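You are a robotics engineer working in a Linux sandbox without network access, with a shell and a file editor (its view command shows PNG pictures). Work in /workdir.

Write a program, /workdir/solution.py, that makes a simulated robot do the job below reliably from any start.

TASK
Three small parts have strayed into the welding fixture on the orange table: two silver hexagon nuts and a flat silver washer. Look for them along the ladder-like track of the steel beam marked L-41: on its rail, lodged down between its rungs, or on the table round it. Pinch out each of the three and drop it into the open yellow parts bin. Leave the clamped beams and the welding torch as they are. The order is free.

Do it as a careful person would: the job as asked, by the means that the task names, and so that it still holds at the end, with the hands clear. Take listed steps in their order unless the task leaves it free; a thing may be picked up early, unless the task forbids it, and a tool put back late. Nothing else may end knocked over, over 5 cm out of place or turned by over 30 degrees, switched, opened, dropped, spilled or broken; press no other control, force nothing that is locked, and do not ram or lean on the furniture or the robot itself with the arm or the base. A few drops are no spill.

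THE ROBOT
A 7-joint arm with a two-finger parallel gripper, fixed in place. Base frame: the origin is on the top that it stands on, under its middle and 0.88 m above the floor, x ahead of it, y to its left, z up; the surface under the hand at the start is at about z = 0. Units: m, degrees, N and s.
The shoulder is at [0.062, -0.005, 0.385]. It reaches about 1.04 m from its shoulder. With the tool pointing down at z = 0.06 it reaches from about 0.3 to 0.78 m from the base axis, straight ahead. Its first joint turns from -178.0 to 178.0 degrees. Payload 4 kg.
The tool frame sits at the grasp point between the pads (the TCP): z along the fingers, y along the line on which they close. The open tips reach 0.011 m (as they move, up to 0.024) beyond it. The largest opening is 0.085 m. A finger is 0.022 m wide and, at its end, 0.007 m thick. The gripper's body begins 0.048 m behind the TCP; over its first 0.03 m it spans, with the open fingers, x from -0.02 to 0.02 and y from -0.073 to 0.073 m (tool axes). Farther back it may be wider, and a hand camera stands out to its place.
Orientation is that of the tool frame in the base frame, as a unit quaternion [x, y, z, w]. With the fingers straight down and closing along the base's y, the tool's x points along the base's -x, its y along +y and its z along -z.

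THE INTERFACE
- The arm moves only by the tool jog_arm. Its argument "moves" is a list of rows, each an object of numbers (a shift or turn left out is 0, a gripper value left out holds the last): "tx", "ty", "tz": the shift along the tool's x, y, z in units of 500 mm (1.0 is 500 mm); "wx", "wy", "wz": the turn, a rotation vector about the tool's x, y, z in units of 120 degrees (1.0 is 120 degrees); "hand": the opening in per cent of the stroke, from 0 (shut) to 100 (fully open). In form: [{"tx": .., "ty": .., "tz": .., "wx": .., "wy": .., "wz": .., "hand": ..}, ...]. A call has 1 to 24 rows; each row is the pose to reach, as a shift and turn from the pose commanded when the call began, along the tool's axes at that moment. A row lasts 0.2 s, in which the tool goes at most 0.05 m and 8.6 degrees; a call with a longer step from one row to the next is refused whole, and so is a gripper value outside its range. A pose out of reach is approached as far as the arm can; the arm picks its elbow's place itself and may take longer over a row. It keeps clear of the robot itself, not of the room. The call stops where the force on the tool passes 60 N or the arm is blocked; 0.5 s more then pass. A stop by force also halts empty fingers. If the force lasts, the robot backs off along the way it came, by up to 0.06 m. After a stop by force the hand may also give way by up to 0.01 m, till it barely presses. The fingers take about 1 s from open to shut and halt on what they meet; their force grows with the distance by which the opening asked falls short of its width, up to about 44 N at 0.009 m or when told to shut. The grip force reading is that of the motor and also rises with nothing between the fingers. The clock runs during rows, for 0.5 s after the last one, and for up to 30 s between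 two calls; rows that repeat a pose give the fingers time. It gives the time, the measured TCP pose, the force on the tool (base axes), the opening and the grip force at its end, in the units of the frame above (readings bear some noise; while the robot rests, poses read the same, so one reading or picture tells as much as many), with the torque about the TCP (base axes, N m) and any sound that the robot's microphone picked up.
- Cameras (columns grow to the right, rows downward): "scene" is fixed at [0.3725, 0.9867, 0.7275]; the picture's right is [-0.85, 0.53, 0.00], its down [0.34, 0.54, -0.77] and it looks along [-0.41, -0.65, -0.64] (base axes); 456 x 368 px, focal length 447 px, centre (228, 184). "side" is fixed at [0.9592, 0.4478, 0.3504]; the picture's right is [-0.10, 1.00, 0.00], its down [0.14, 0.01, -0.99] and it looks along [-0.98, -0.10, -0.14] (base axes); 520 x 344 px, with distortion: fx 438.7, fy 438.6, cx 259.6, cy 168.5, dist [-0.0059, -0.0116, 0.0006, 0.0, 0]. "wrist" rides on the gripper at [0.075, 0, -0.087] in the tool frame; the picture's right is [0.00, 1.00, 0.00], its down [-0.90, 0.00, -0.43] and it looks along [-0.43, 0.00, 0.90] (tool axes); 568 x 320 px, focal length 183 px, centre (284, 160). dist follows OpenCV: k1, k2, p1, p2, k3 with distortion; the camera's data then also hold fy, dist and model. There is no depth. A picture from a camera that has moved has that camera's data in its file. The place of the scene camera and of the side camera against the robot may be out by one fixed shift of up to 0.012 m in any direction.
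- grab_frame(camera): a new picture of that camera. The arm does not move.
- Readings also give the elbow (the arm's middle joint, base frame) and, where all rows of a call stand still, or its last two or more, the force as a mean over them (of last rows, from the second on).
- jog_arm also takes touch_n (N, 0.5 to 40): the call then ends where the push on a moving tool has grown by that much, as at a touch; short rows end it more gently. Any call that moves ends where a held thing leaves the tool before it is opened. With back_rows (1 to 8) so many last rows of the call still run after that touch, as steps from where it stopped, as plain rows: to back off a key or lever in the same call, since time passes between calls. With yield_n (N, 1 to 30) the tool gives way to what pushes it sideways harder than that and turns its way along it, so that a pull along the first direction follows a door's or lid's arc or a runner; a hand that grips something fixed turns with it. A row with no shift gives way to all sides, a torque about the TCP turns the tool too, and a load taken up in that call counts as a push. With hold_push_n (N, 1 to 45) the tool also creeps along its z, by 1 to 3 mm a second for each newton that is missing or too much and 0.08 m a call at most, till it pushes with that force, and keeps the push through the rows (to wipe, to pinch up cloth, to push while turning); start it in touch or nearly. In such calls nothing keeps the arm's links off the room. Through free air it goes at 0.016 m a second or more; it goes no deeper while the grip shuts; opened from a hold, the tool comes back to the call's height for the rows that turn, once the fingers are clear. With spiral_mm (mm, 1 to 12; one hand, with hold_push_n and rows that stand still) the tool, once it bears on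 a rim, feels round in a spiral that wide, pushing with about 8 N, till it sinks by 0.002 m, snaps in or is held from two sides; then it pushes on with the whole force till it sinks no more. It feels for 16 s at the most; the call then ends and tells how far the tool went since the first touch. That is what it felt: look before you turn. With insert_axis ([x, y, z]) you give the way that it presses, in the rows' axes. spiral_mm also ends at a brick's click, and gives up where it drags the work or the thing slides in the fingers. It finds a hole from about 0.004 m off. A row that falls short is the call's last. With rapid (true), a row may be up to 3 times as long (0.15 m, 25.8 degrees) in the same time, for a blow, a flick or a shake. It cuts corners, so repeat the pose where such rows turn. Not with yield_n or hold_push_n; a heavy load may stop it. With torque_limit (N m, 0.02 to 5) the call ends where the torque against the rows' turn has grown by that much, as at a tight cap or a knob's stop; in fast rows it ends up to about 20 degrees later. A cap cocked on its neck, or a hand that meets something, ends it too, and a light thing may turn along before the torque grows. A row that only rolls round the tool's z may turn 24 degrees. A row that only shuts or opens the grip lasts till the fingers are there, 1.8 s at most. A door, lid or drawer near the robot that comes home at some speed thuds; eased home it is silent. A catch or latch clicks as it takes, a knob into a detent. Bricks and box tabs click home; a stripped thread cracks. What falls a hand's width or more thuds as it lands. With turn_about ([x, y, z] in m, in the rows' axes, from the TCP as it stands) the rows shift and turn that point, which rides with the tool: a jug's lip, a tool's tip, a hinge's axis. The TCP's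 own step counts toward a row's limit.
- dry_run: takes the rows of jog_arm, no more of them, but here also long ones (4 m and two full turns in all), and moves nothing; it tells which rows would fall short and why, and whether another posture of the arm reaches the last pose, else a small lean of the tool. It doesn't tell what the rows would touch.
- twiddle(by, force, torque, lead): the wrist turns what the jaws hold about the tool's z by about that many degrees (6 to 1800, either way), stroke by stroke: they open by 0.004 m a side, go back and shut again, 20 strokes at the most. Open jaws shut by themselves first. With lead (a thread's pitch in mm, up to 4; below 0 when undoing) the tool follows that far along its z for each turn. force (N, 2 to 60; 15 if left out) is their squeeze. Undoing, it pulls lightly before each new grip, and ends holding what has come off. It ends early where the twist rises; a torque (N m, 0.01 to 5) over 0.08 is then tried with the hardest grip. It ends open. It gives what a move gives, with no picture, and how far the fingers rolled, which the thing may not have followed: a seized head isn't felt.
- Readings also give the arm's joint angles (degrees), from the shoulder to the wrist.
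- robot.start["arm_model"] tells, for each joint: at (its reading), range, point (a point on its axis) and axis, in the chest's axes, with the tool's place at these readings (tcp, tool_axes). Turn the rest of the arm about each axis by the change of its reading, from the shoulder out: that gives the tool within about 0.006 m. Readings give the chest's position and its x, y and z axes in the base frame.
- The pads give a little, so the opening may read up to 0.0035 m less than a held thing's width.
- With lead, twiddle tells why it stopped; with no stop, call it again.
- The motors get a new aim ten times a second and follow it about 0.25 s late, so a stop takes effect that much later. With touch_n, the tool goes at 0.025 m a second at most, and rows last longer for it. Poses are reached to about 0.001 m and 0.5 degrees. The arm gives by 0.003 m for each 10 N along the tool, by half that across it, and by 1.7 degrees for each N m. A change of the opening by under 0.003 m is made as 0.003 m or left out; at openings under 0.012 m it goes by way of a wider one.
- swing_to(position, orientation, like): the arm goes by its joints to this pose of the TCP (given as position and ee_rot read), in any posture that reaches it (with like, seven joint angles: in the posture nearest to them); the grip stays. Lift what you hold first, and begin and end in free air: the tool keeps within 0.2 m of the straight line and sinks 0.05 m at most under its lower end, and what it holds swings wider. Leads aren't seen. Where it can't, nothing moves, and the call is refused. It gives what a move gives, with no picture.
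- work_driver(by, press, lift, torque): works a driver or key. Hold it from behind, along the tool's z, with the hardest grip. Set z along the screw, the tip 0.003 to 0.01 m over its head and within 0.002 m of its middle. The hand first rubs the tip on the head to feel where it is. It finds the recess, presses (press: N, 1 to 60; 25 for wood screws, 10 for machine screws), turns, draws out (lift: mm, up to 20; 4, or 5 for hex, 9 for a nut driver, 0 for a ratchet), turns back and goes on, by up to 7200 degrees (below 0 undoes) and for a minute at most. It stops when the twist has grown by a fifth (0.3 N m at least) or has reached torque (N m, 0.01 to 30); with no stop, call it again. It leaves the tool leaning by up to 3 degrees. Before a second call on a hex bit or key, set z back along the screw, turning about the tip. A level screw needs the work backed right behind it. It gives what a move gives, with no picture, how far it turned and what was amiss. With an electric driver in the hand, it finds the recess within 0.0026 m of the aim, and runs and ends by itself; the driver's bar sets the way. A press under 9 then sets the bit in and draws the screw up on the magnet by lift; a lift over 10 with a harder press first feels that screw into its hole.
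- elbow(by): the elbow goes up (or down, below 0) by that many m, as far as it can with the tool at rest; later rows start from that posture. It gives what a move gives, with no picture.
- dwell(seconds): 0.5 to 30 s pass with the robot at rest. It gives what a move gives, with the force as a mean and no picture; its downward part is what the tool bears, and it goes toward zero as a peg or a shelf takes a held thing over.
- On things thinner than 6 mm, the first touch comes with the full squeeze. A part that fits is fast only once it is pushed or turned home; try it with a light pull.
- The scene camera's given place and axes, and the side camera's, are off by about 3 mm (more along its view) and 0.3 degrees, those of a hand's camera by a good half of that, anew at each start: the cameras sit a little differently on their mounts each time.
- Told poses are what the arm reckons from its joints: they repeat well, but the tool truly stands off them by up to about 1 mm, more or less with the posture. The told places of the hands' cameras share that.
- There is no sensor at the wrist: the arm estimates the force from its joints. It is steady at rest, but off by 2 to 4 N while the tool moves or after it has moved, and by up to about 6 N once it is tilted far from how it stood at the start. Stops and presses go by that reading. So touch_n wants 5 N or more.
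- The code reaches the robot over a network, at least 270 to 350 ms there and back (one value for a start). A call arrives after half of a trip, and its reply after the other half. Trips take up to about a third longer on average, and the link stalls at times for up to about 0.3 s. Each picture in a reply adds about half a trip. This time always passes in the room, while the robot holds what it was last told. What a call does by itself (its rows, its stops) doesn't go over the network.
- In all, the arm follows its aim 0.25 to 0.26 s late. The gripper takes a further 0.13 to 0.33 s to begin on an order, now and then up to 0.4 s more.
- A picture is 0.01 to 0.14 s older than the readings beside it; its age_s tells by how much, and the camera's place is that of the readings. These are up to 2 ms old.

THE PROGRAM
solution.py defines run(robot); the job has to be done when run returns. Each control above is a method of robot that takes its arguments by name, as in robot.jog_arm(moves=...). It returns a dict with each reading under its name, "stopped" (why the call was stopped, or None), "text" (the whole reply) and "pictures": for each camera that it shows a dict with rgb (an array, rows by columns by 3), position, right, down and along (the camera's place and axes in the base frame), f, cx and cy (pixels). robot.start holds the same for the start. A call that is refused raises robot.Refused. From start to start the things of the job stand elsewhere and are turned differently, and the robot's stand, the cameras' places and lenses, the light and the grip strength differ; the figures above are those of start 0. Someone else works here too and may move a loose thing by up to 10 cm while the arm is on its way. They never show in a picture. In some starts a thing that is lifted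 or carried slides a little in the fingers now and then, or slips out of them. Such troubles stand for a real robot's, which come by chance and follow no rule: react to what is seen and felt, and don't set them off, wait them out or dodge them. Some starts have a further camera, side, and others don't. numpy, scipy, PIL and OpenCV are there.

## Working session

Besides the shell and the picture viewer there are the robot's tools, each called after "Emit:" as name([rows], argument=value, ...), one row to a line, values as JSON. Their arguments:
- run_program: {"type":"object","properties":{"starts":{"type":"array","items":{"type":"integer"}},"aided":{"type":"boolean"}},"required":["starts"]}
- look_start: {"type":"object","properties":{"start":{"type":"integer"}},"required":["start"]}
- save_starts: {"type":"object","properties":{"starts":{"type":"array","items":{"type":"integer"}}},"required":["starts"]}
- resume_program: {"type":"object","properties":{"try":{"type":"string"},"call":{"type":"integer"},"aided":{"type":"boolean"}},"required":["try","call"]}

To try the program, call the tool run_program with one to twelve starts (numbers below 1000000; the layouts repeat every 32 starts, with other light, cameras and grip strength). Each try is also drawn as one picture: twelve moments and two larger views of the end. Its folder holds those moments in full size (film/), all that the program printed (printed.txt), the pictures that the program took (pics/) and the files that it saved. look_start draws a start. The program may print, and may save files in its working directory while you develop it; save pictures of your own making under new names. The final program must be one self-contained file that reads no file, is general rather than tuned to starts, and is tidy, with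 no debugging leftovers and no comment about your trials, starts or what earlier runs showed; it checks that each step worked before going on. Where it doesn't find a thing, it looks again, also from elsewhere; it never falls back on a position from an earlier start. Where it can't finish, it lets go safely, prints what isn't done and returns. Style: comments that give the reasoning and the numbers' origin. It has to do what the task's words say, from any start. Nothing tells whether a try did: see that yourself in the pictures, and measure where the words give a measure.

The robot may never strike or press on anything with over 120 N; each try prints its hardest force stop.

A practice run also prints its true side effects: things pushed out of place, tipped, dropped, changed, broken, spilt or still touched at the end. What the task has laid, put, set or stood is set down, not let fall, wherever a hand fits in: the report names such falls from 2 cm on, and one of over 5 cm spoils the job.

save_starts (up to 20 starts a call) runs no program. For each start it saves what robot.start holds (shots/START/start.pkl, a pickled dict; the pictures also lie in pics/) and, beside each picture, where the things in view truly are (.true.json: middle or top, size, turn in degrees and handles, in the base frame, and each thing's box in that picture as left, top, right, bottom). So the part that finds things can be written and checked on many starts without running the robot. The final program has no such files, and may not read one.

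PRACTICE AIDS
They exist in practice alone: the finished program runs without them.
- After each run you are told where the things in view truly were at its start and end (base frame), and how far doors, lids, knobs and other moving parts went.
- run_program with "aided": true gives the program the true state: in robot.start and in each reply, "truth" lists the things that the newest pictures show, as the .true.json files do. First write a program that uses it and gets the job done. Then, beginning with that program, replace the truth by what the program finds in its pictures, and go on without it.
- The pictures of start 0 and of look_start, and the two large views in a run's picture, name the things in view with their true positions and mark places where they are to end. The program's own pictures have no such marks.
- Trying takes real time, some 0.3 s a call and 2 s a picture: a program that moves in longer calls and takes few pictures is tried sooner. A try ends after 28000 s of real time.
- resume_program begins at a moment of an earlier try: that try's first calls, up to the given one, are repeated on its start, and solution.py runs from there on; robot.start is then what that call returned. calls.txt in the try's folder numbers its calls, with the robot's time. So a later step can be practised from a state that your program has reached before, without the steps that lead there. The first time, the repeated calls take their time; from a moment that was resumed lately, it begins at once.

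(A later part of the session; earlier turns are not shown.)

```bash
cd /workdir; cat runs/013_start*/hold.txt; ls src; wc -l src/*
```

```text
flat light 0.0161 17.6 LOST 2.6 0.0076 0.0 None
flat hard 0.0161 22.9 ok 21.7 0.0161 22.6 ([0.5, -1.1, -16.9], 0)
corner light 0.0189 17.2 ok 21.7 0.0184 16.8 ([0.3, -0.6, -21.2], 1)
corner hard 0.0189 22.7 ok 23.4 0.0163 22.5 ([-1.5, -0.5, -20.5], 1)
corner hard 0.0189 22.9 ok 22.2 0.0163 22.7 ([-1.3, -0.6, -21.1], 0)
flat light 0.0161 17.6 ok 21.6 0.0161 17.8 ([-0.3, -1.1, -17.7], 0)
corner light 0.0189 17.3 LOST 16.4 0.0168 0.0 None
flat hard 0.0161 22.8 ok 22.3 0.0161 23.1 ([0.8, -1.4, -16.2], 0)
flat light 0.0161 20.4 ok 23.2 0.0161 20.6 ([0.3, 0.7, -20.0], 0)
flat hard 0.0161 34.6 ok 22.5 0.0161 35.0 ([-1.3, 0.2, -20.2], 0)
corner hard 0.0187 34.7 ok 22.2 0.0187 35.0 ([0.4, 0.8, -19.7], 0)
corner light 0.0187 20.4 ok 22.5 0.0187 20.3 ([-0.2, 0.6, -19.8], 0)
flat hard 0.0161 34.5 ok 22.4 0.0161 34.5 ([0.3, 0.3, -20.0], 1)
corner light 0.0187 20.3 ok 23.1 0.0187 20.0 ([0.4, 0.4, -19.2], 0)
flat light 0.0161 20.6 ok 22.3 0.0161 20.2 ([0.4, 0.8, -19.7], 0)
corner hard 0.0187 35.2 ok 22.1 0.0187 34.6 ([0.8, 0.3, -20.0], 0)
flat hard 0.016 36.0 ok 23.8 0.016 35.7 ([-0.8, 0.2, -15.2], 0)
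flat light 0.016 16.8 ok 22.7 0.016 19.9 ([-2.5, -0.1, -16.8], 0)
corner light 0.0189 16.6 LOST 12.2 0.0168 0.1 None
corner hard 0.0189 36.0 ok 21.6 0.016 35.3 ([-0.2, 0.6, -17.5], 0)
corner hard 0.0189 36.3 ok 23.0 0.0163 35.9 ([-0.3, 0.4, -20.6], 0)
flat hard 0.016 36.1 ok 23.4 0.016 35.7 ([-1.2, 0.1, -11.1], 1)
flat light 0.016 16.6 ok 22.7 0.016 16.8 ([0.7, -0.9, -20.3], 0)
corner light 0.0189 20.9 ok 21.6 0.0189 20.9 ([0.2, -0.1, -20.8], 0)
flat hard 0.0161 24.1 ok 23.6 0.0161 24.8 ([-1.7, 0.1, -15.1], 1)
corner hard 0.0187 23.8 ok 21.8 0.0161 25.0 ([-0.4, -0.8, -16.2], 0)
flat light 0.0161 19.4 ok 21.9 0.0161 18.9 ([-1.6, -0.4, -16.5], 1)
corner light 0.0187 18.4 LOST 9.7 0.0168 0.0 None
corner light 0.0187 18.5 LOST 16.3 0.0173 0.0 None
flat light 0.0161 18.7 ok 21.9 0.0161 18.5 ([0.3, -0.1, -16.0], 0)
flat hard 0.0161 24.7 ok 21.9 0.0161 24.8 ([0.3, 0.8, -10.9], 0)
corner hard 0.0187 25.4 ok 22.2 0.0163 24.8 ([0.3, -0.3, -19.3], 0)
corner hard 0.0188 38.4 ok 22.1 0.0164 37.4 ([-0.2, 0.1, -19.4], 1)
flat light 0.016 18.1 LOST 3.0 0.0128 0.0 None
flat hard 0.016 37.5 ok 22.1 0.016 37.3 ([-0.3, 0.3, -17.7], 0)
corner light 0.0188 16.8 ok 22.0 0.0188 17.1 ([1.1, -0.7, -21.0], 0)
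flat hard 0.016 37.3 ok 22.6 0.016 37.7 ([-1.1, 0.0, -21.0], 0)
flat light 0.016 18.1 LOST 1.4 0.0128 0.1 None
corner light 0.0188 17.1 LOST 21.9 0.0236 0.7 None
corner hard 0.0188 37.4 ok 22.0 0.016 37.6 ([-0.9, -0.1, -18.7], 0)
flat light 0.0159 17.7 ok 22.6 0.0159 16.5 ([-1.6, -0.8, -14.7], 0)
corner hard 0.0189 31.4 ok 21.7 0.0165 31.3 ([0.2, 1.1, -19.8], 0)
flat hard 0.0159 31.2 ok 22.1 0.0159 30.7 ([-0.7, 0.5, -11.8], 1)
corner light 0.0189 16.6 LOST 5.4 0.0192 1.1 None
flat hard 0.0159 30.8 ok 23.0 0.0159 31.1 ([-0.7, -0.3, -19.0], 1)
flat light 0.0159 17.3 ok 22.1 0.0159 17.9 ([-0.4, -0.4, -18.9], 1)
corner light 0.0189 16.9 LOST 15.2 0.0165 0.0 None
corner hard 0.0189 30.8 ok 23.0 0.0159 30.9 ([-0.1, 0.8, -15.3], 0)
dev_tail.py
p0_head.py
p1_see.py
p2_arm.py
p3_plan.py
p4_job.py
x_hold.py
   38 src/dev_tail.py
   68 src/p0_head.py
  268 src/p1_see.py
  150 src/p2_arm.py
  122 src/p3_plan.py
  316 src/p4_job.py
   42 src/x_hold.py
 1004 total
```

```bash
cd /workdir; cat src/p0_head.py src/p1_see.py
```

```text
"""Pick two nuts and a washer out of the welding fixture and drop them into the yellow bin."""
from dataclasses import dataclass, field, replace

import cv2
import numpy as np
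from scipy import ndimage
from scipy.spatial.transform import Rotation

# ---------------------------------------------------------------------------------------------
# The things. Lengths in m, angles in degrees, heights above the table (z = 0).
# ---------------------------------------------------------------------------------------------

# The beam's section, from the bin's side: a wide rail, the gap with the rungs, a thin strip.
RAIL, GAP, STRIP, RUNG, BEAM_TOP = 0.050, 0.060, 0.010, 0.030, 0.070

# The bin. One short wall, the front, is lower than the other three.
BIN_LENGTH, BIN_WIDTH, BIN_TOP, BIN_FRONT_TOP, BIN_FLOOR = 0.235, 0.150, 0.125, 0.068, 0.004


@dataclass(frozen=True)
class Kind:
    name: str
    hole: float       # radius of the hole
    inner: float      # the top face is whole out to this radius ...
    outer: float      # ... and nothing of the part lies beyond this one
    height: float
    opening: float    # of the jaws on the way down: about 4 mm of play a side


# M10 nut: 16 mm across the flats, 18.5 mm across the corners. M12 washer: 24 x 13 x 2.5 mm.
NUT = Kind('nut', 0.0043, 0.0080, 0.0093, 0.008, 0.027)
WASHER = Kind('washer', 0.0065, 0.0120, 0.0120, 0.0025, 0.032)
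WANTED = (NUT, NUT, WASHER)


def heading(angle):
    """The level unit vector that points at this angle."""
    return np.array([np.cos(np.radians(angle)), np.sin(np.radians(angle)), 0.0])


def wrap(angle):
    return (angle + 180.0) % 360.0 - 180.0


def at_height(point, z):
    return np.array([point[0], point[1], z])


def level_distance(a, b):
    return float(np.hypot(a[0] - b[0], a[1] - b[1]))


def span(half, step):
    """Evenly spaced values from -half to half, with 0 in the middle."""
    count = int(round(half / step))
    return np.arange(-count, count + 1) * step


def grid(origin, angle, ahead, left):
    """Level points round the origin: rows go ahead at this angle, columns go to the left of it."""
    return (np.asarray(origin, float) + ahead[:, None, None] * heading(angle)
            + left[None, :, None] * heading(angle + 90))


def peak(scores):
    """The index of the highest score; unseen places (NaN) never win."""
    return np.unravel_index(np.argmax(np.nan_to_num(scores, nan=-np.inf)), scores.shape)


# ---------------------------------------------------------------------------------------------
# Seeing. Every search lays a grid on a level plane of the room and reads a picture there, so
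# that shapes have their true size whatever the camera's place.
# ---------------------------------------------------------------------------------------------

# Where the hand, at any opening, may stand in the wrist camera's picture (column, row).
HAND_OUTLINE = np.array([(186, 173), (382, 173), (492, 236), (568, 296), (568, 320), (0, 320),
                         (0, 296), (76, 236)])


class View:
    """One picture and its camera. For the wrist camera, also the tool's axes and the camera's shift."""

    def __init__(self, picture, tool_axes=None, shift=None):
        rgb = np.array(picture['rgb'], np.float32)
        if tool_axes is not None:
            rgb[cv2.fillPoly(np.zeros(rgb.shape[:2], np.uint8), [HAND_OUTLINE], 1) > 0] = np.nan
        _, green, blue = rgb.transpose(2, 0, 1)
        # The orange table and the yellow bin have little blue in them, bare metal has much.
        self.metal = np.ascontiguousarray(blue)
        self.yellow = green - 0.5 * blue
        self.tool_axes, self.shift = tool_axes, shift
        self.told = np.array(picture['position'], float)
        self.axes = np.array([picture['right'], picture['down'], picture['along']], float)
        self.focal = picture['f']
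        self.centre = np.array([picture['cx'], picture['cy']]) - 0.5

    @property
    def origin(self):
        """All wrist views share one shift, so measuring it puts the earlier ones right as well."""
        return self.told if self.shift is None else self.told + self.tool_axes @ self.shift

    def read(self, channel, points):
        """The channel's values at a grid of points; NaN where the picture doesn't show them."""
        local = (points - self.origin) @ self.axes.T
        pixels = self.centre + self.focal * local[..., :2] / np.maximum(local[..., 2:], 1e-3)
        pixels = np.clip(pixels, -10, 10000).astype(np.float32)
        return cv2.remap(channel, pixels, None, cv2.INTER_LINEAR, borderValue=np.nan)

    def slide(self, point, z):
        """The point at height z on the line of sight through the given one."""
        return self.origin + (point - self.origin) * (z - self.origin[2]) / (point[2] - self.origin[2])


def step_up(values, axis, reach, cap):
    """How much the values rise across each place, capped so that no short stretch decides."""
    rise = np.roll(values, -reach, axis) - np.roll(values, reach, axis)
    return np.nan_to_num(np.clip(rise / cap, -1, 1))


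@dataclass
class Bin:
    centre: np.ndarray
    angle: float      # from the low front toward the back
    score: float


def yellowest_spot(view):
    """Where, within the arm's range, something of the bin's size is yellowest."""
    step = 0.01
    points = grid((0, 0, 0.7 * BIN_TOP), 0, span(1.0, step), span(1.0, step))
    yellow = np.nan_to_num(view.read(view.yellow - 0.5 * view.metal, points))
    yellow = ndimage.uniform_filter(yellow, round(0.12 / step))
    radius = np.linalg.norm(points[..., :2], axis=-1)
    return points[peak(np.where((radius > 0.25) & (radius < 0.95), yellow, np.nan))]


def fit_bin(views, near, within, angles):
    """Fit the bin's outline to the edges where the yellow ends. A score of 1 is the whole outline."""
    step = 0.0025
    half = (round(BIN_LENGTH / 2 / step), round(BIN_WIDTH / 2 / step))
    # The four walls: the grid's axis across each, its side of the middle, and its height.
    walls = ((0, -1, BIN_FRONT_TOP), (0, 1, BIN_TOP), (1, -1, BIN_TOP), (1, 1, BIN_TOP))
    offsets = span(within + BIN_LENGTH / 2 + 4 * step, step)
    middles = np.meshgrid(offsets, offsets, indexing='ij')
    allowed = np.hypot(*middles) <= within

    def wall_edge(plane, axis, side):
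        # Two widths of step, so that a wall a few millimetres off still counts for half.
        fall = -side * (step_up(plane, axis, 1, 25) + step_up(plane, axis, 3, 25)) / 2
        return np.roll(ndimage.uniform_filter1d(fall, 2 * half[1 - axis], 1 - axis), -side * half[axis], axis)

    best = Bin(np.array(near), 0.0, -np.inf)
    for angle in angles:
        points = grid(at_height(near, 0), angle, offsets, offsets)
        score = 0
        for view in views:
            planes = {z: view.read(view.yellow, points + [0, 0, z]) for z in (0, BIN_FRONT_TOP, BIN_TOP)}
            for axis, side, top in walls:
                rim, foot = wall_edge(planes[top], axis, side), wall_edge(planes[0], axis, side)
                # A camera outside a wall sees the yellow end at its foot, and its rim only faintly.
                camera = (view.origin - near) @ heading(angle + 90 * axis)
                outside = side * (camera - middles[axis]) > half[axis] * step
                score = score + np.where(outside, np.maximum(rim, foot), rim) / (4 * len(views))
        index = peak(np.where(allowed, score, np.nan))
        if score[index] > best.score:
            best = Bin(points[index], float(angle), float(score[index]))
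    return best


@dataclass
class Beam:
    origin: np.ndarray    # a point under the middle line of the gap
    angle: float          # the way across it, from the wide rail toward the thin strip
    score: float

    def place(self, across, along, z=0.0):
        return at_height(self.origin + across * heading(self.angle) + along * heading(self.angle + 90), z)

    def coordinates(self, points):
        offset = np.asarray(points) - self.origin
        return offset @ heading(self.angle), offset @ heading(self.angle + 90)


def fit_beam(views, near, angles, within, length, step):
    """Find the four long edges of the rail and the strip. A score of 1 is all four throughout."""
    edges = ((-GAP / 2 - RAIL, 1), (-GAP / 2, -1), (GAP / 2, 1), (GAP / 2 + STRIP, -1))
    across = span(within + GAP + RAIL, step)
    best = Beam(np.array(near), 0.0, -np.inf)
    for angle in angles:
        points = grid(at_height(near, BEAM_TOP), angle, across, span(length / 2, 0.005))
        rise = np.mean([step_up(view.read(view.metal, points), 0, round(0.002 / step), 40).mean(axis=1)
                        for view in views], axis=0)
        found = np.array([sign * np.roll(rise, -round(edge / step)) for edge, sign in edges])
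        # The weakest edge counts for half, or the rail alone would pass for the whole ladder.
        score = np.where(abs(across) <= within, (found.mean(axis=0) + found.min(axis=0)) / 2, np.nan)
        index, = peak(score)
        if score[index] > best.score:
            best = Beam(at_height(near + across[index] * heading(angle), 0), float(angle), float(score[index]))
    return best


def find_rungs(views, beam, along):
    """How far along the beam the middle of the next rung lies, on either side of a place in the gap.

    Seen from inside a cell, a rung's dark side ends where its light top begins. Read at the height
    of the rungs, that edge lies at the same place in every view; the plates lower down shift.
    """
    step = 0.001
    rungs = []
    for way in (-1, 1):
        distances = np.arange(0, 0.2, step)
        points = grid(beam.place(0, along, BEAM_TOP), beam.angle + way * 90, distances, span(0.02, 0.004))
        profiles = np.array([np.median(view.read(view.metal, points), axis=1) for view in views])
        rises = np.nan_to_num(np.roll(profiles, -2, 1) - np.roll(profiles, 2, 1))
        rise = ndimage.maximum_filter1d(rises, 3, axis=1).min(axis=0)
        for index in np.flatnonzero(rise[2:-2] > 15) + 2:
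            index += np.argmax(rises.sum(axis=0)[index:index + 5])
            top = profiles[:, index + 3:index + round(RUNG / step) - 5]
            if top.size and np.all(np.isnan(top) | (top > profiles[:, index - 3, None] + 10)):
                rungs.append(along + way * (distances[index] + RUNG / 2))
                break
    return rungs


def ring_scores(view, kind, points):
    """How well a part of this kind, with the middle of its top at each point, explains the picture.

    The score is the lesser of two contrasts in grey levels: the top face against the hole, and the
    top face against its surroundings. Both must hold nearly all the way round, which scuffs, welds
    and edges don't manage; a quarter of the surroundings may be bright, like a plate next to it.
    """
    ways = [heading(angle) for angle in range(0, 360, 30)]
    face = np.array([view.read(view.metal, points + way * (kind.hole + kind.inner) / 2) for way in ways])
    around = np.array([view.read(view.metal, points + way * (kind.outer + 0.002)) for way in ways])
    hole = np.mean([view.read(view.metal, points + way * kind.hole * 0.4) for way in ways[::3]], axis=0)
    score = np.minimum(np.sort(face - around, axis=0)[2], np.sort(face, axis=0)[1] - hole)
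    return np.where(np.isnan(around).any(axis=0), np.nan, score)


def fit_ring(view, kind, near, within):
    """The best ring within that distance of a point, at the point's height: (score, middle)."""
    offsets = span(within, 0.0005)
    points = grid(near, 0, offsets, offsets)
    scores = np.nan_to_num(ring_scores(view, kind, points))
    index = peak(scores)
    if scores[index] <= 0:
        return 0.0, near
    # The score has a flat top, so the middle of that top is truer than its highest point.
    weights = np.maximum(scores - 0.6 * scores[index], 0)
    weights[np.linalg.norm(points - points[index], axis=-1) > kind.hole] = 0
    return float(scores[index]), np.tensordot(weights, points, 2) / weights.sum()


@dataclass
class Part:
    kind: Kind
    top: np.ndarray   # the middle of its top face
    score: float

    @property
    def floor(self):
        return self.top[2] - self.kind.height


RING_SEEN = 45    # parts score 60 to 200 from above, nothing else on the fixture over 25


def spot_rings(view, within):
    """Rings under the camera, best first. One picture leaves their height, and so their kind, open."""
    step = 0.0012
    found = []
    for kind in (NUT, WASHER):
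        for floor in (0.0, BEAM_TOP):
            points = grid(at_height(view.origin, floor + kind.height), 0, span(within, step), span(within, step))
            scores = np.nan_to_num(ring_scores(view, kind, points))
            best = (scores == ndimage.maximum_filter(scores, 15)) & (scores > RING_SEEN)
            found += [Part(kind, top, float(score)) for top, score in zip(points[best], scores[best])]
    return sorted(found, key=lambda part: -part.score)


def cross_sights(views, points):
    """Where lines of sight meet: (point, shift of the camera in the tool's x and y, worst miss).

    The shift shows only between views with the hand turned differently; else it comes out as 0.
    """
    rows, sides = [], []
    for view, point in zip(views, points):
        way = (point - view.origin) / np.linalg.norm(point - view.origin)
        square = np.eye(3) - np.outer(way, way)
        rows.append(np.hstack([square, -square @ view.tool_axes[:, :2]]))
        sides.append(square @ view.origin)
    # A sight is good to about 0.3 mm and the camera's mount to 2 mm: hence the pull toward no shift.
    pull = np.hstack([np.zeros((2, 3)), 0.15 * np.eye(2)])
    answer = np.linalg.lstsq(np.vstack(rows + [pull]), np.hstack(sides + [0, 0]), rcond=None)[0]
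    miss = max(np.linalg.norm(row @ answer - side) for row, side in zip(rows, sides))
    return answer[:3], answer[3:], miss


def measure(views, first, kinds):
    """Follow a part from the first view into the others: (part, camera shift), or None."""
    def fits(kind, near, within):
        found = [(view, *fit_ring(view, kind, near, within)) for view in views]
        return [fit for fit in found if fit[1] > RING_SEEN]

    def total(found):
        return sum(score for _, score, _ in found)

    # Try the heights along the first line of sight. 7 mm takes in both the 15 mm between the
    # heights tried and the camera's shift, which counts twice when the hand is turned round.
    found = max((fits(kind, views[0].slide(first, floor + kind.height), 0.007)
                 for kind in kinds for floor in np.arange(0, BEAM_TOP + 0.01, 0.015)), key=total)
    if len(found) < 2:
        return None
    top, _, _ = cross_sights([fit[0] for fit in found], [fit[2] for fit in found])
    # With the height known, the size tells the kind.
    kind, found = max(((kind, fits(kind, top, 0.005)) for kind in kinds), key=lambda pair: total(pair[1]))
    if len(found) < 2:
        return None
    top, shift, miss = cross_sights([fit[0] for fit in found], [fit[2] for fit in found])
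    if miss > 0.0015 or not -0.008 < top[2] - kind.height < BEAM_TOP + 0.015:
        return None
    return Part(kind, top, total(found) / len(found)), shift


def parts_in_bin(view, parts_bin):
    """Where grey patches lie on the bin's yellow floor. Parts that touch make one patch."""
    step = 0.001
    points = grid(at_height(parts_bin.centre, BIN_FLOOR + 0.004), parts_bin.angle,
                  span(BIN_LENGTH / 2 - 0.008, step), span(BIN_WIDTH / 2 - 0.006, step))
    yellow, blue = view.read(view.yellow, points), view.read(view.metal, points)
    # Blue over green is about 0.5 on the bin and about 1 on steel, lit or shaded.
    grey = np.nan_to_num(blue / (yellow + 0.5 * blue + 1)) > 0.8
    labels, count = ndimage.label(ndimage.binary_closing(grey, iterations=2))
    patches = [points[labels == label] for label in range(1, count + 1)]
    return [patch.mean(axis=0) for patch in patches if len(patch) > 40]     # a nut on its side is 130 mm2
```

```bash
cd /workdir; cat src/p2_arm.py src/p3_plan.py
```

```text
# ---------------------------------------------------------------------------------------------
# The arm.
# ---------------------------------------------------------------------------------------------

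DOWN = np.array([0.0, 0.0, -1.0])
SHOULDER = np.array([0.06, 0.0, 0.385])     # on the first joint's axis
WRIST_TO_TCP = 0.31
WRIST_RANGE = (0.246, 0.725)                # from the shoulder, with the elbow folded and stretched
ROLL_RANGE = 135                            # of the last joint's 175; a leaning elbow uses up the rest
MAST = np.array([-0.045, 0.17, 0.0])        # stands on the robot's own plate
CAMERA = np.array([0.075, 0.0, -0.087])     # in the tool frame
STROKE = 0.085
TRAVEL = BIN_TOP + 0.05                     # TCP height at which the tips clear all near the beam


def polar(point):
    """Distance and bearing from the first joint's axis."""
    x, y = point[0] - SHOULDER[0], point[1] - SHOULDER[1]
    return float(np.hypot(x, y)), float(np.degrees(np.arctan2(y, x)))


def cartesian(radius, bearing, z):
    return at_height(SHOULDER + radius * heading(bearing), z)


def tip_reach(opening):
    """How far the tips stand beyond the TCP: they swing on 57.5 mm links, 11 mm out when open."""
    return np.sqrt(0.0575 ** 2 - (0.037 - (STROKE - opening) / 2) ** 2) - 0.033


@dataclass
class Pose:
    position: np.ndarray
    yaw: float        # where the tool's x, the camera's side, points
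    lean: np.ndarray = field(default_factory=lambda: np.zeros(3))   # level; the fingers' slant

    @property
    def axes(self):
        upright = np.column_stack([heading(self.yaw), heading(self.yaw - 90), DOWN])
        return Rotation.from_rotvec(np.radians(np.cross(DOWN, self.lean))).as_matrix() @ upright

    @property
    def roll(self):
        """About what the last joint reads in this pose."""
        return wrap(self.yaw - polar(self.position)[1])

    def at(self, z):
        return replace(self, position=at_height(self.position, z))

    def shifted(self, by):
        return replace(self, position=self.position + by)

    def reachable(self, margin=0.0):
        wrist = np.linalg.norm(self.position - WRIST_TO_TCP * self.axes[:, 2] - SHOULDER)
        return (WRIST_RANGE[0] + margin <= wrist <= WRIST_RANGE[1] - margin
                and abs(self.roll) <= ROLL_RANGE and level_distance(self.position, MAST) > 0.17)


def viewpoint(camera, yaw):
    """A pose with the camera at that point, leaning or turning only as the reach asks; None if there is none."""
    outward = heading(polar(camera)[1])
    choices = [(slant, turn) for slant in range(-20, 41, 2) for turn in (0, -30, 30, 180)]
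    for slant, turn in sorted(choices, key=lambda choice: abs(choice[0]) + abs(choice[1]) / 6):
        pose = Pose(camera, yaw + turn, slant * outward)
        pose = pose.shifted(-pose.axes @ CAMERA)
        if pose.reachable(0.01):
            return pose
    return None


class Slipped(Exception):
    """The held part has left the fingers."""


class Arm:
    def __init__(self, robot):
        self.robot = robot
        self.reading = robot.start
        self.camera_shift = np.zeros(3)     # of the wrist camera from its told place, in the tool frame

    @property
    def pose(self):
        axes = Rotation.from_quat(self.reading['ee_rot']).as_matrix()
        slant = np.degrees(np.arccos(np.clip(axes[:, 2] @ DOWN, -1, 1)))
        lean = slant * heading(np.degrees(np.arctan2(axes[1, 2], axes[0, 2])))
        side = Rotation.from_rotvec(np.radians(np.cross(lean, DOWN))).apply(axes[:, 0])
        return Pose(np.array(self.reading['position']), np.degrees(np.arctan2(side[1], side[0])), lean)

    @property
    def opening(self):
        return self.reading['grip_width']

    def move(self, goal, step=0.04, **options):
        """Go to the pose round the first joint, the way that keeps the last one off its stops.

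        Returns False if a touch or a blow ended the move.
        """
        for _ in range(8):
            start = self.pose
            (radius, bearing), (goal_radius, goal_bearing) = polar(start.position), polar(goal.position)
            last_joint = self.reading['joint angles'][-1]
            turn = goal_bearing - bearing + goal.roll - (last_joint + wrap(start.roll - last_joint))
            change = np.array([goal_radius - radius, goal_bearing - bearing, goal.position[2] - start.position[2]])
            length = np.linalg.norm(change * [1, np.radians(max(radius, goal_radius)), 1])
            count = int(max(length / step, (abs(turn) + np.linalg.norm(goal.lean - start.lean)) / 8)) + 1
            rows = []
            for share in np.arange(1, min(count, 24) + 1) / count:
                pose = Pose(cartesian(*([radius, bearing, start.position[2]] + share * change)),
                            start.yaw + share * turn, start.lean + share * (goal.lean - start.lean))
                shift = start.axes.T @ (pose.position - start.position) / 0.5
                spin = np.degrees(Rotation.from_matrix(start.axes.T @ pose.axes).as_rotvec()) / 120
                rows.append(dict(zip(('tx', 'ty', 'tz', 'wx', 'wy', 'wz'), map(float, [*shift, *spin]))))
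                if np.linalg.norm(spin) > 1.3:      # a rotation vector flips at half a turn
                    break
            self.reading = self.robot.jog_arm(moves=rows, **options)
            if 'left the tool' in (self.reading['stopped'] or ''):
                raise Slipped
            if self.reading['stopped']:
                return False
            if len(rows) == count:
                break
        return True

    def travel(self, goal, step=0.04):
        """Straight up, across over everything, and straight down."""
        if self.pose.position[2] < TRAVEL - 0.015 and not self.move(self.pose.at(TRAVEL), step):
            return False
        if goal.position[2] < TRAVEL - 0.015 and not self.move(goal.at(TRAVEL), step):
            return False
        return self.move(goal, step)

    def stands_at(self, goal):
        turn = Rotation.from_matrix(self.pose.axes.T @ goal.axes).magnitude()
        return np.linalg.norm(self.pose.position - goal.position) < 0.004 and turn < np.radians(1.5)

    def grip(self, opening):
        self.reading = self.robot.jog_arm(moves=[{'hand': float(100 * opening / STROKE)}])

    def look(self):
        return View(self.robot.grab_frame(camera='wrist')['pictures']['wrist'], self.pose.axes, self.camera_shift)

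    def look_from(self, camera, yaw):
        """A view from that point, or None if the hand can't be brought there."""
        pose = viewpoint(camera, yaw)
        if pose is None:
            return None
        self.travel(pose)
        return self.look()


# ---------------------------------------------------------------------------------------------
# Room for the hand. It always comes straight down and every obstacle counts as solid down to
# the table, so a pose that is clear has a clear way to it.
# ---------------------------------------------------------------------------------------------

@dataclass
class Block:
    centre: np.ndarray
    angle: float
    length: float     # at that angle
    width: float
    top: float

    def distance(self, points):
        offset = points - self.centre
        gaps = np.array([abs(offset @ heading(self.angle)) - self.length / 2,
                         abs(offset @ heading(self.angle + 90)) - self.width / 2, points[..., 2] - self.top])
        return np.linalg.norm(np.maximum(gaps, 0), axis=0) + np.minimum(gaps.max(axis=0), 0)


ROBOT_PLATE = Block(np.array([0.0, 0.08, 0.0]), 0, 0.245, 0.28, 0.11)


def beam_blocks(beam, rungs):
    return ([Block(beam.place(-(GAP + RAIL) / 2, 0), beam.angle, RAIL, 4.0, BEAM_TOP),
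             Block(beam.place((GAP + STRIP) / 2, 0), beam.angle, STRIP, 4.0, BEAM_TOP)]
            + [Block(beam.place(0, along), beam.angle, GAP, RUNG, BEAM_TOP) for along in rungs])


def bin_walls(parts_bin):
    wall, ledge = 0.006, 0.02     # a ledge runs along the inside of the back wall
    back, left = heading(parts_bin.angle), heading(parts_bin.angle + 90)
    return [Block(parts_bin.centre + offset, parts_bin.angle, length, width, top)
            for offset, length, width, top in (
                (left * (BIN_WIDTH - wall) / 2, BIN_LENGTH, wall, BIN_TOP),
                (-left * (BIN_WIDTH - wall) / 2, BIN_LENGTH, wall, BIN_TOP),
                (back * (BIN_LENGTH - ledge) / 2, ledge, BIN_WIDTH, BIN_TOP),
                (-back * (BIN_LENGTH - wall) / 2, wall, BIN_WIDTH, BIN_FRONT_TOP))]


def hand_points(opening):
    """Points on the hand's outside, in the tool frame."""
    # The fingers' outline: how far each stands out beyond its pad, by the height over the tips.
    heights = np.r_[0, 0.007, np.arange(0.012, 0.11, 0.006)]
    beyond = np.interp(heights, (0, 0.007, 0.036, 0.045, 0.069, 0.096), (0.007, 0.0135, 0.0135, 0.031, 0.04, 0.053))
    thickness = np.interp(heights, (0.007, 0.036), (0.011, 0.014))
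    points = [(x * half, y * (opening / 2 + out), height) for height, out, half in zip(heights, beyond, thickness)
              for x in (-1, 0, 1) for y in (-1, 1)]
    # The inner knuckles, the box behind them, the camera and the body.
    points += [(x, y, height) for x in (-0.0195, 0.0195) for y in span(0.03, 0.015) for height in (0.062, 0.085)]
    points += [(x, y, 0.11) for x in (-0.057, -0.04, 0.066, 0.083, 0.1) for y in span(0.022, 0.022)]
    points += [(*(0.046 * heading(angle)[:2]), 0.13) for angle in range(0, 360, 30)]
    return np.array(points) * [1, 1, -1] + [0, 0, tip_reach(opening)]


def tips_at(point, yaw, lean, opening):
    """The pose with the middle of the tips over the point and their lowest corner at its height."""
    pose = Pose(point, yaw, lean)
    pose = pose.shifted(-tip_reach(opening) * pose.axes[:, 2])
    corners = np.array([(x, y, 0) for x in (-0.011, 0.011) for y in (-opening / 2 - 0.007, opening / 2 + 0.007)])
    return pose.shifted(DOWN * (corners @ pose.axes[2]).min())


def clearance(pose, hand, blocks):
    points = pose.position + hand @ pose.axes.T
    return min((block.distance(points).min() for block in blocks), default=1.0)


def best_pose(options, opening, blocks, least, enough):
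    """Of (cost, point, yaw, lean) the cheapest pose with at least that much room round the hand.

    Each millimetre of room short of enough costs 1 more.
    """
    hand = hand_points(opening)
    best_cost, best = np.inf, None
    for cost, point, yaw, lean in sorted(options, key=lambda option: option[0]):
        if cost >= best_cost:
            break
        pose = tips_at(point, yaw, lean, opening)
        room = clearance(pose, hand, blocks)
        cost += 1000 * max(enough - room, 0)
        if room >= least and cost < best_cost and pose.reachable() and pose.at(TRAVEL).reachable():
            best_cost, best = cost, pose
    return best


def plan_grasp(part, beam, blocks, failed_yaws):
    """A pose with the open tips round the part, on what it lies on; None if the hand has no room."""
    # The washer is so thin that only level tips catch it. A nut still has 4 mm in the higher pad
    # at a slant of 10 degrees. The 22 mm pads may be 4 mm off the middle, and the jaws' play
    # allows 2 mm the other way.
    slants = (0,) if part.kind is WASHER else (0, -5, 5, -10, 10)
    options = []
    for turn in (*range(0, 360, 15), -5, 5, 175, 185):
        yaw = beam.angle + turn
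        x, y = heading(yaw), heading(yaw - 90)
        # Closing along the beam keeps both tips on the rail, and the camera on the strip's side
        # sees best into the gap.
        cost = 2 * abs(np.sin(np.radians(turn))) + abs(wrap(turn)) / 180
        cost += sum(3 for failed in failed_yaws if abs(wrap(yaw - failed)) < 20)
        options += [(cost + 0.2 * abs(dx) + 0.5 * abs(dy) + 0.4 * abs(slant) + 0.2 * abs(tilt),
                     at_height(part.top + (dx * x + dy * y) / 1000, part.floor), yaw, slant * y + tilt * x)
                    for dx in (0, -2, 2, -4, 4) for dy in (0, -2, 2) for slant in slants for tilt in slants[::2]]
    blocks = [block for block in blocks if block.top > part.floor + 0.008]
    return best_pose(options, part.kind.opening, blocks, least=0.0015, enough=0.005)


def plan_release(parts_bin, opening, contents):
    """A pose inside the bin, low enough that nothing bounces out, and off the parts already there."""
    outward = heading(polar(parts_bin.centre)[1])
    spots = grid(parts_bin.centre, parts_bin.angle, span(0.06, 0.02), span(0.036, 0.018)).reshape(-1, 3)
    options = []
    for spot in spots:
        cost = 50 * level_distance(spot, parts_bin.centre)
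        cost += sum(400 * max(0.036 - level_distance(spot, other), 0) for other in contents)
        # The jaws go along the bin's length, where the knuckles have room. 30 mm is over a pile of all parts.
        options += [(cost + 0.1 * slant + 300 * height, at_height(spot, BIN_FLOOR + height),
                     parts_bin.angle + turn, slant * outward)
                    for turn in (90, -90) for slant in range(0, 41, 4) for height in (0.036, 0.048, 0.08, BIN_TOP)]
    return best_pose(options, opening, bin_walls(parts_bin), least=0.012, enough=0.024)
```

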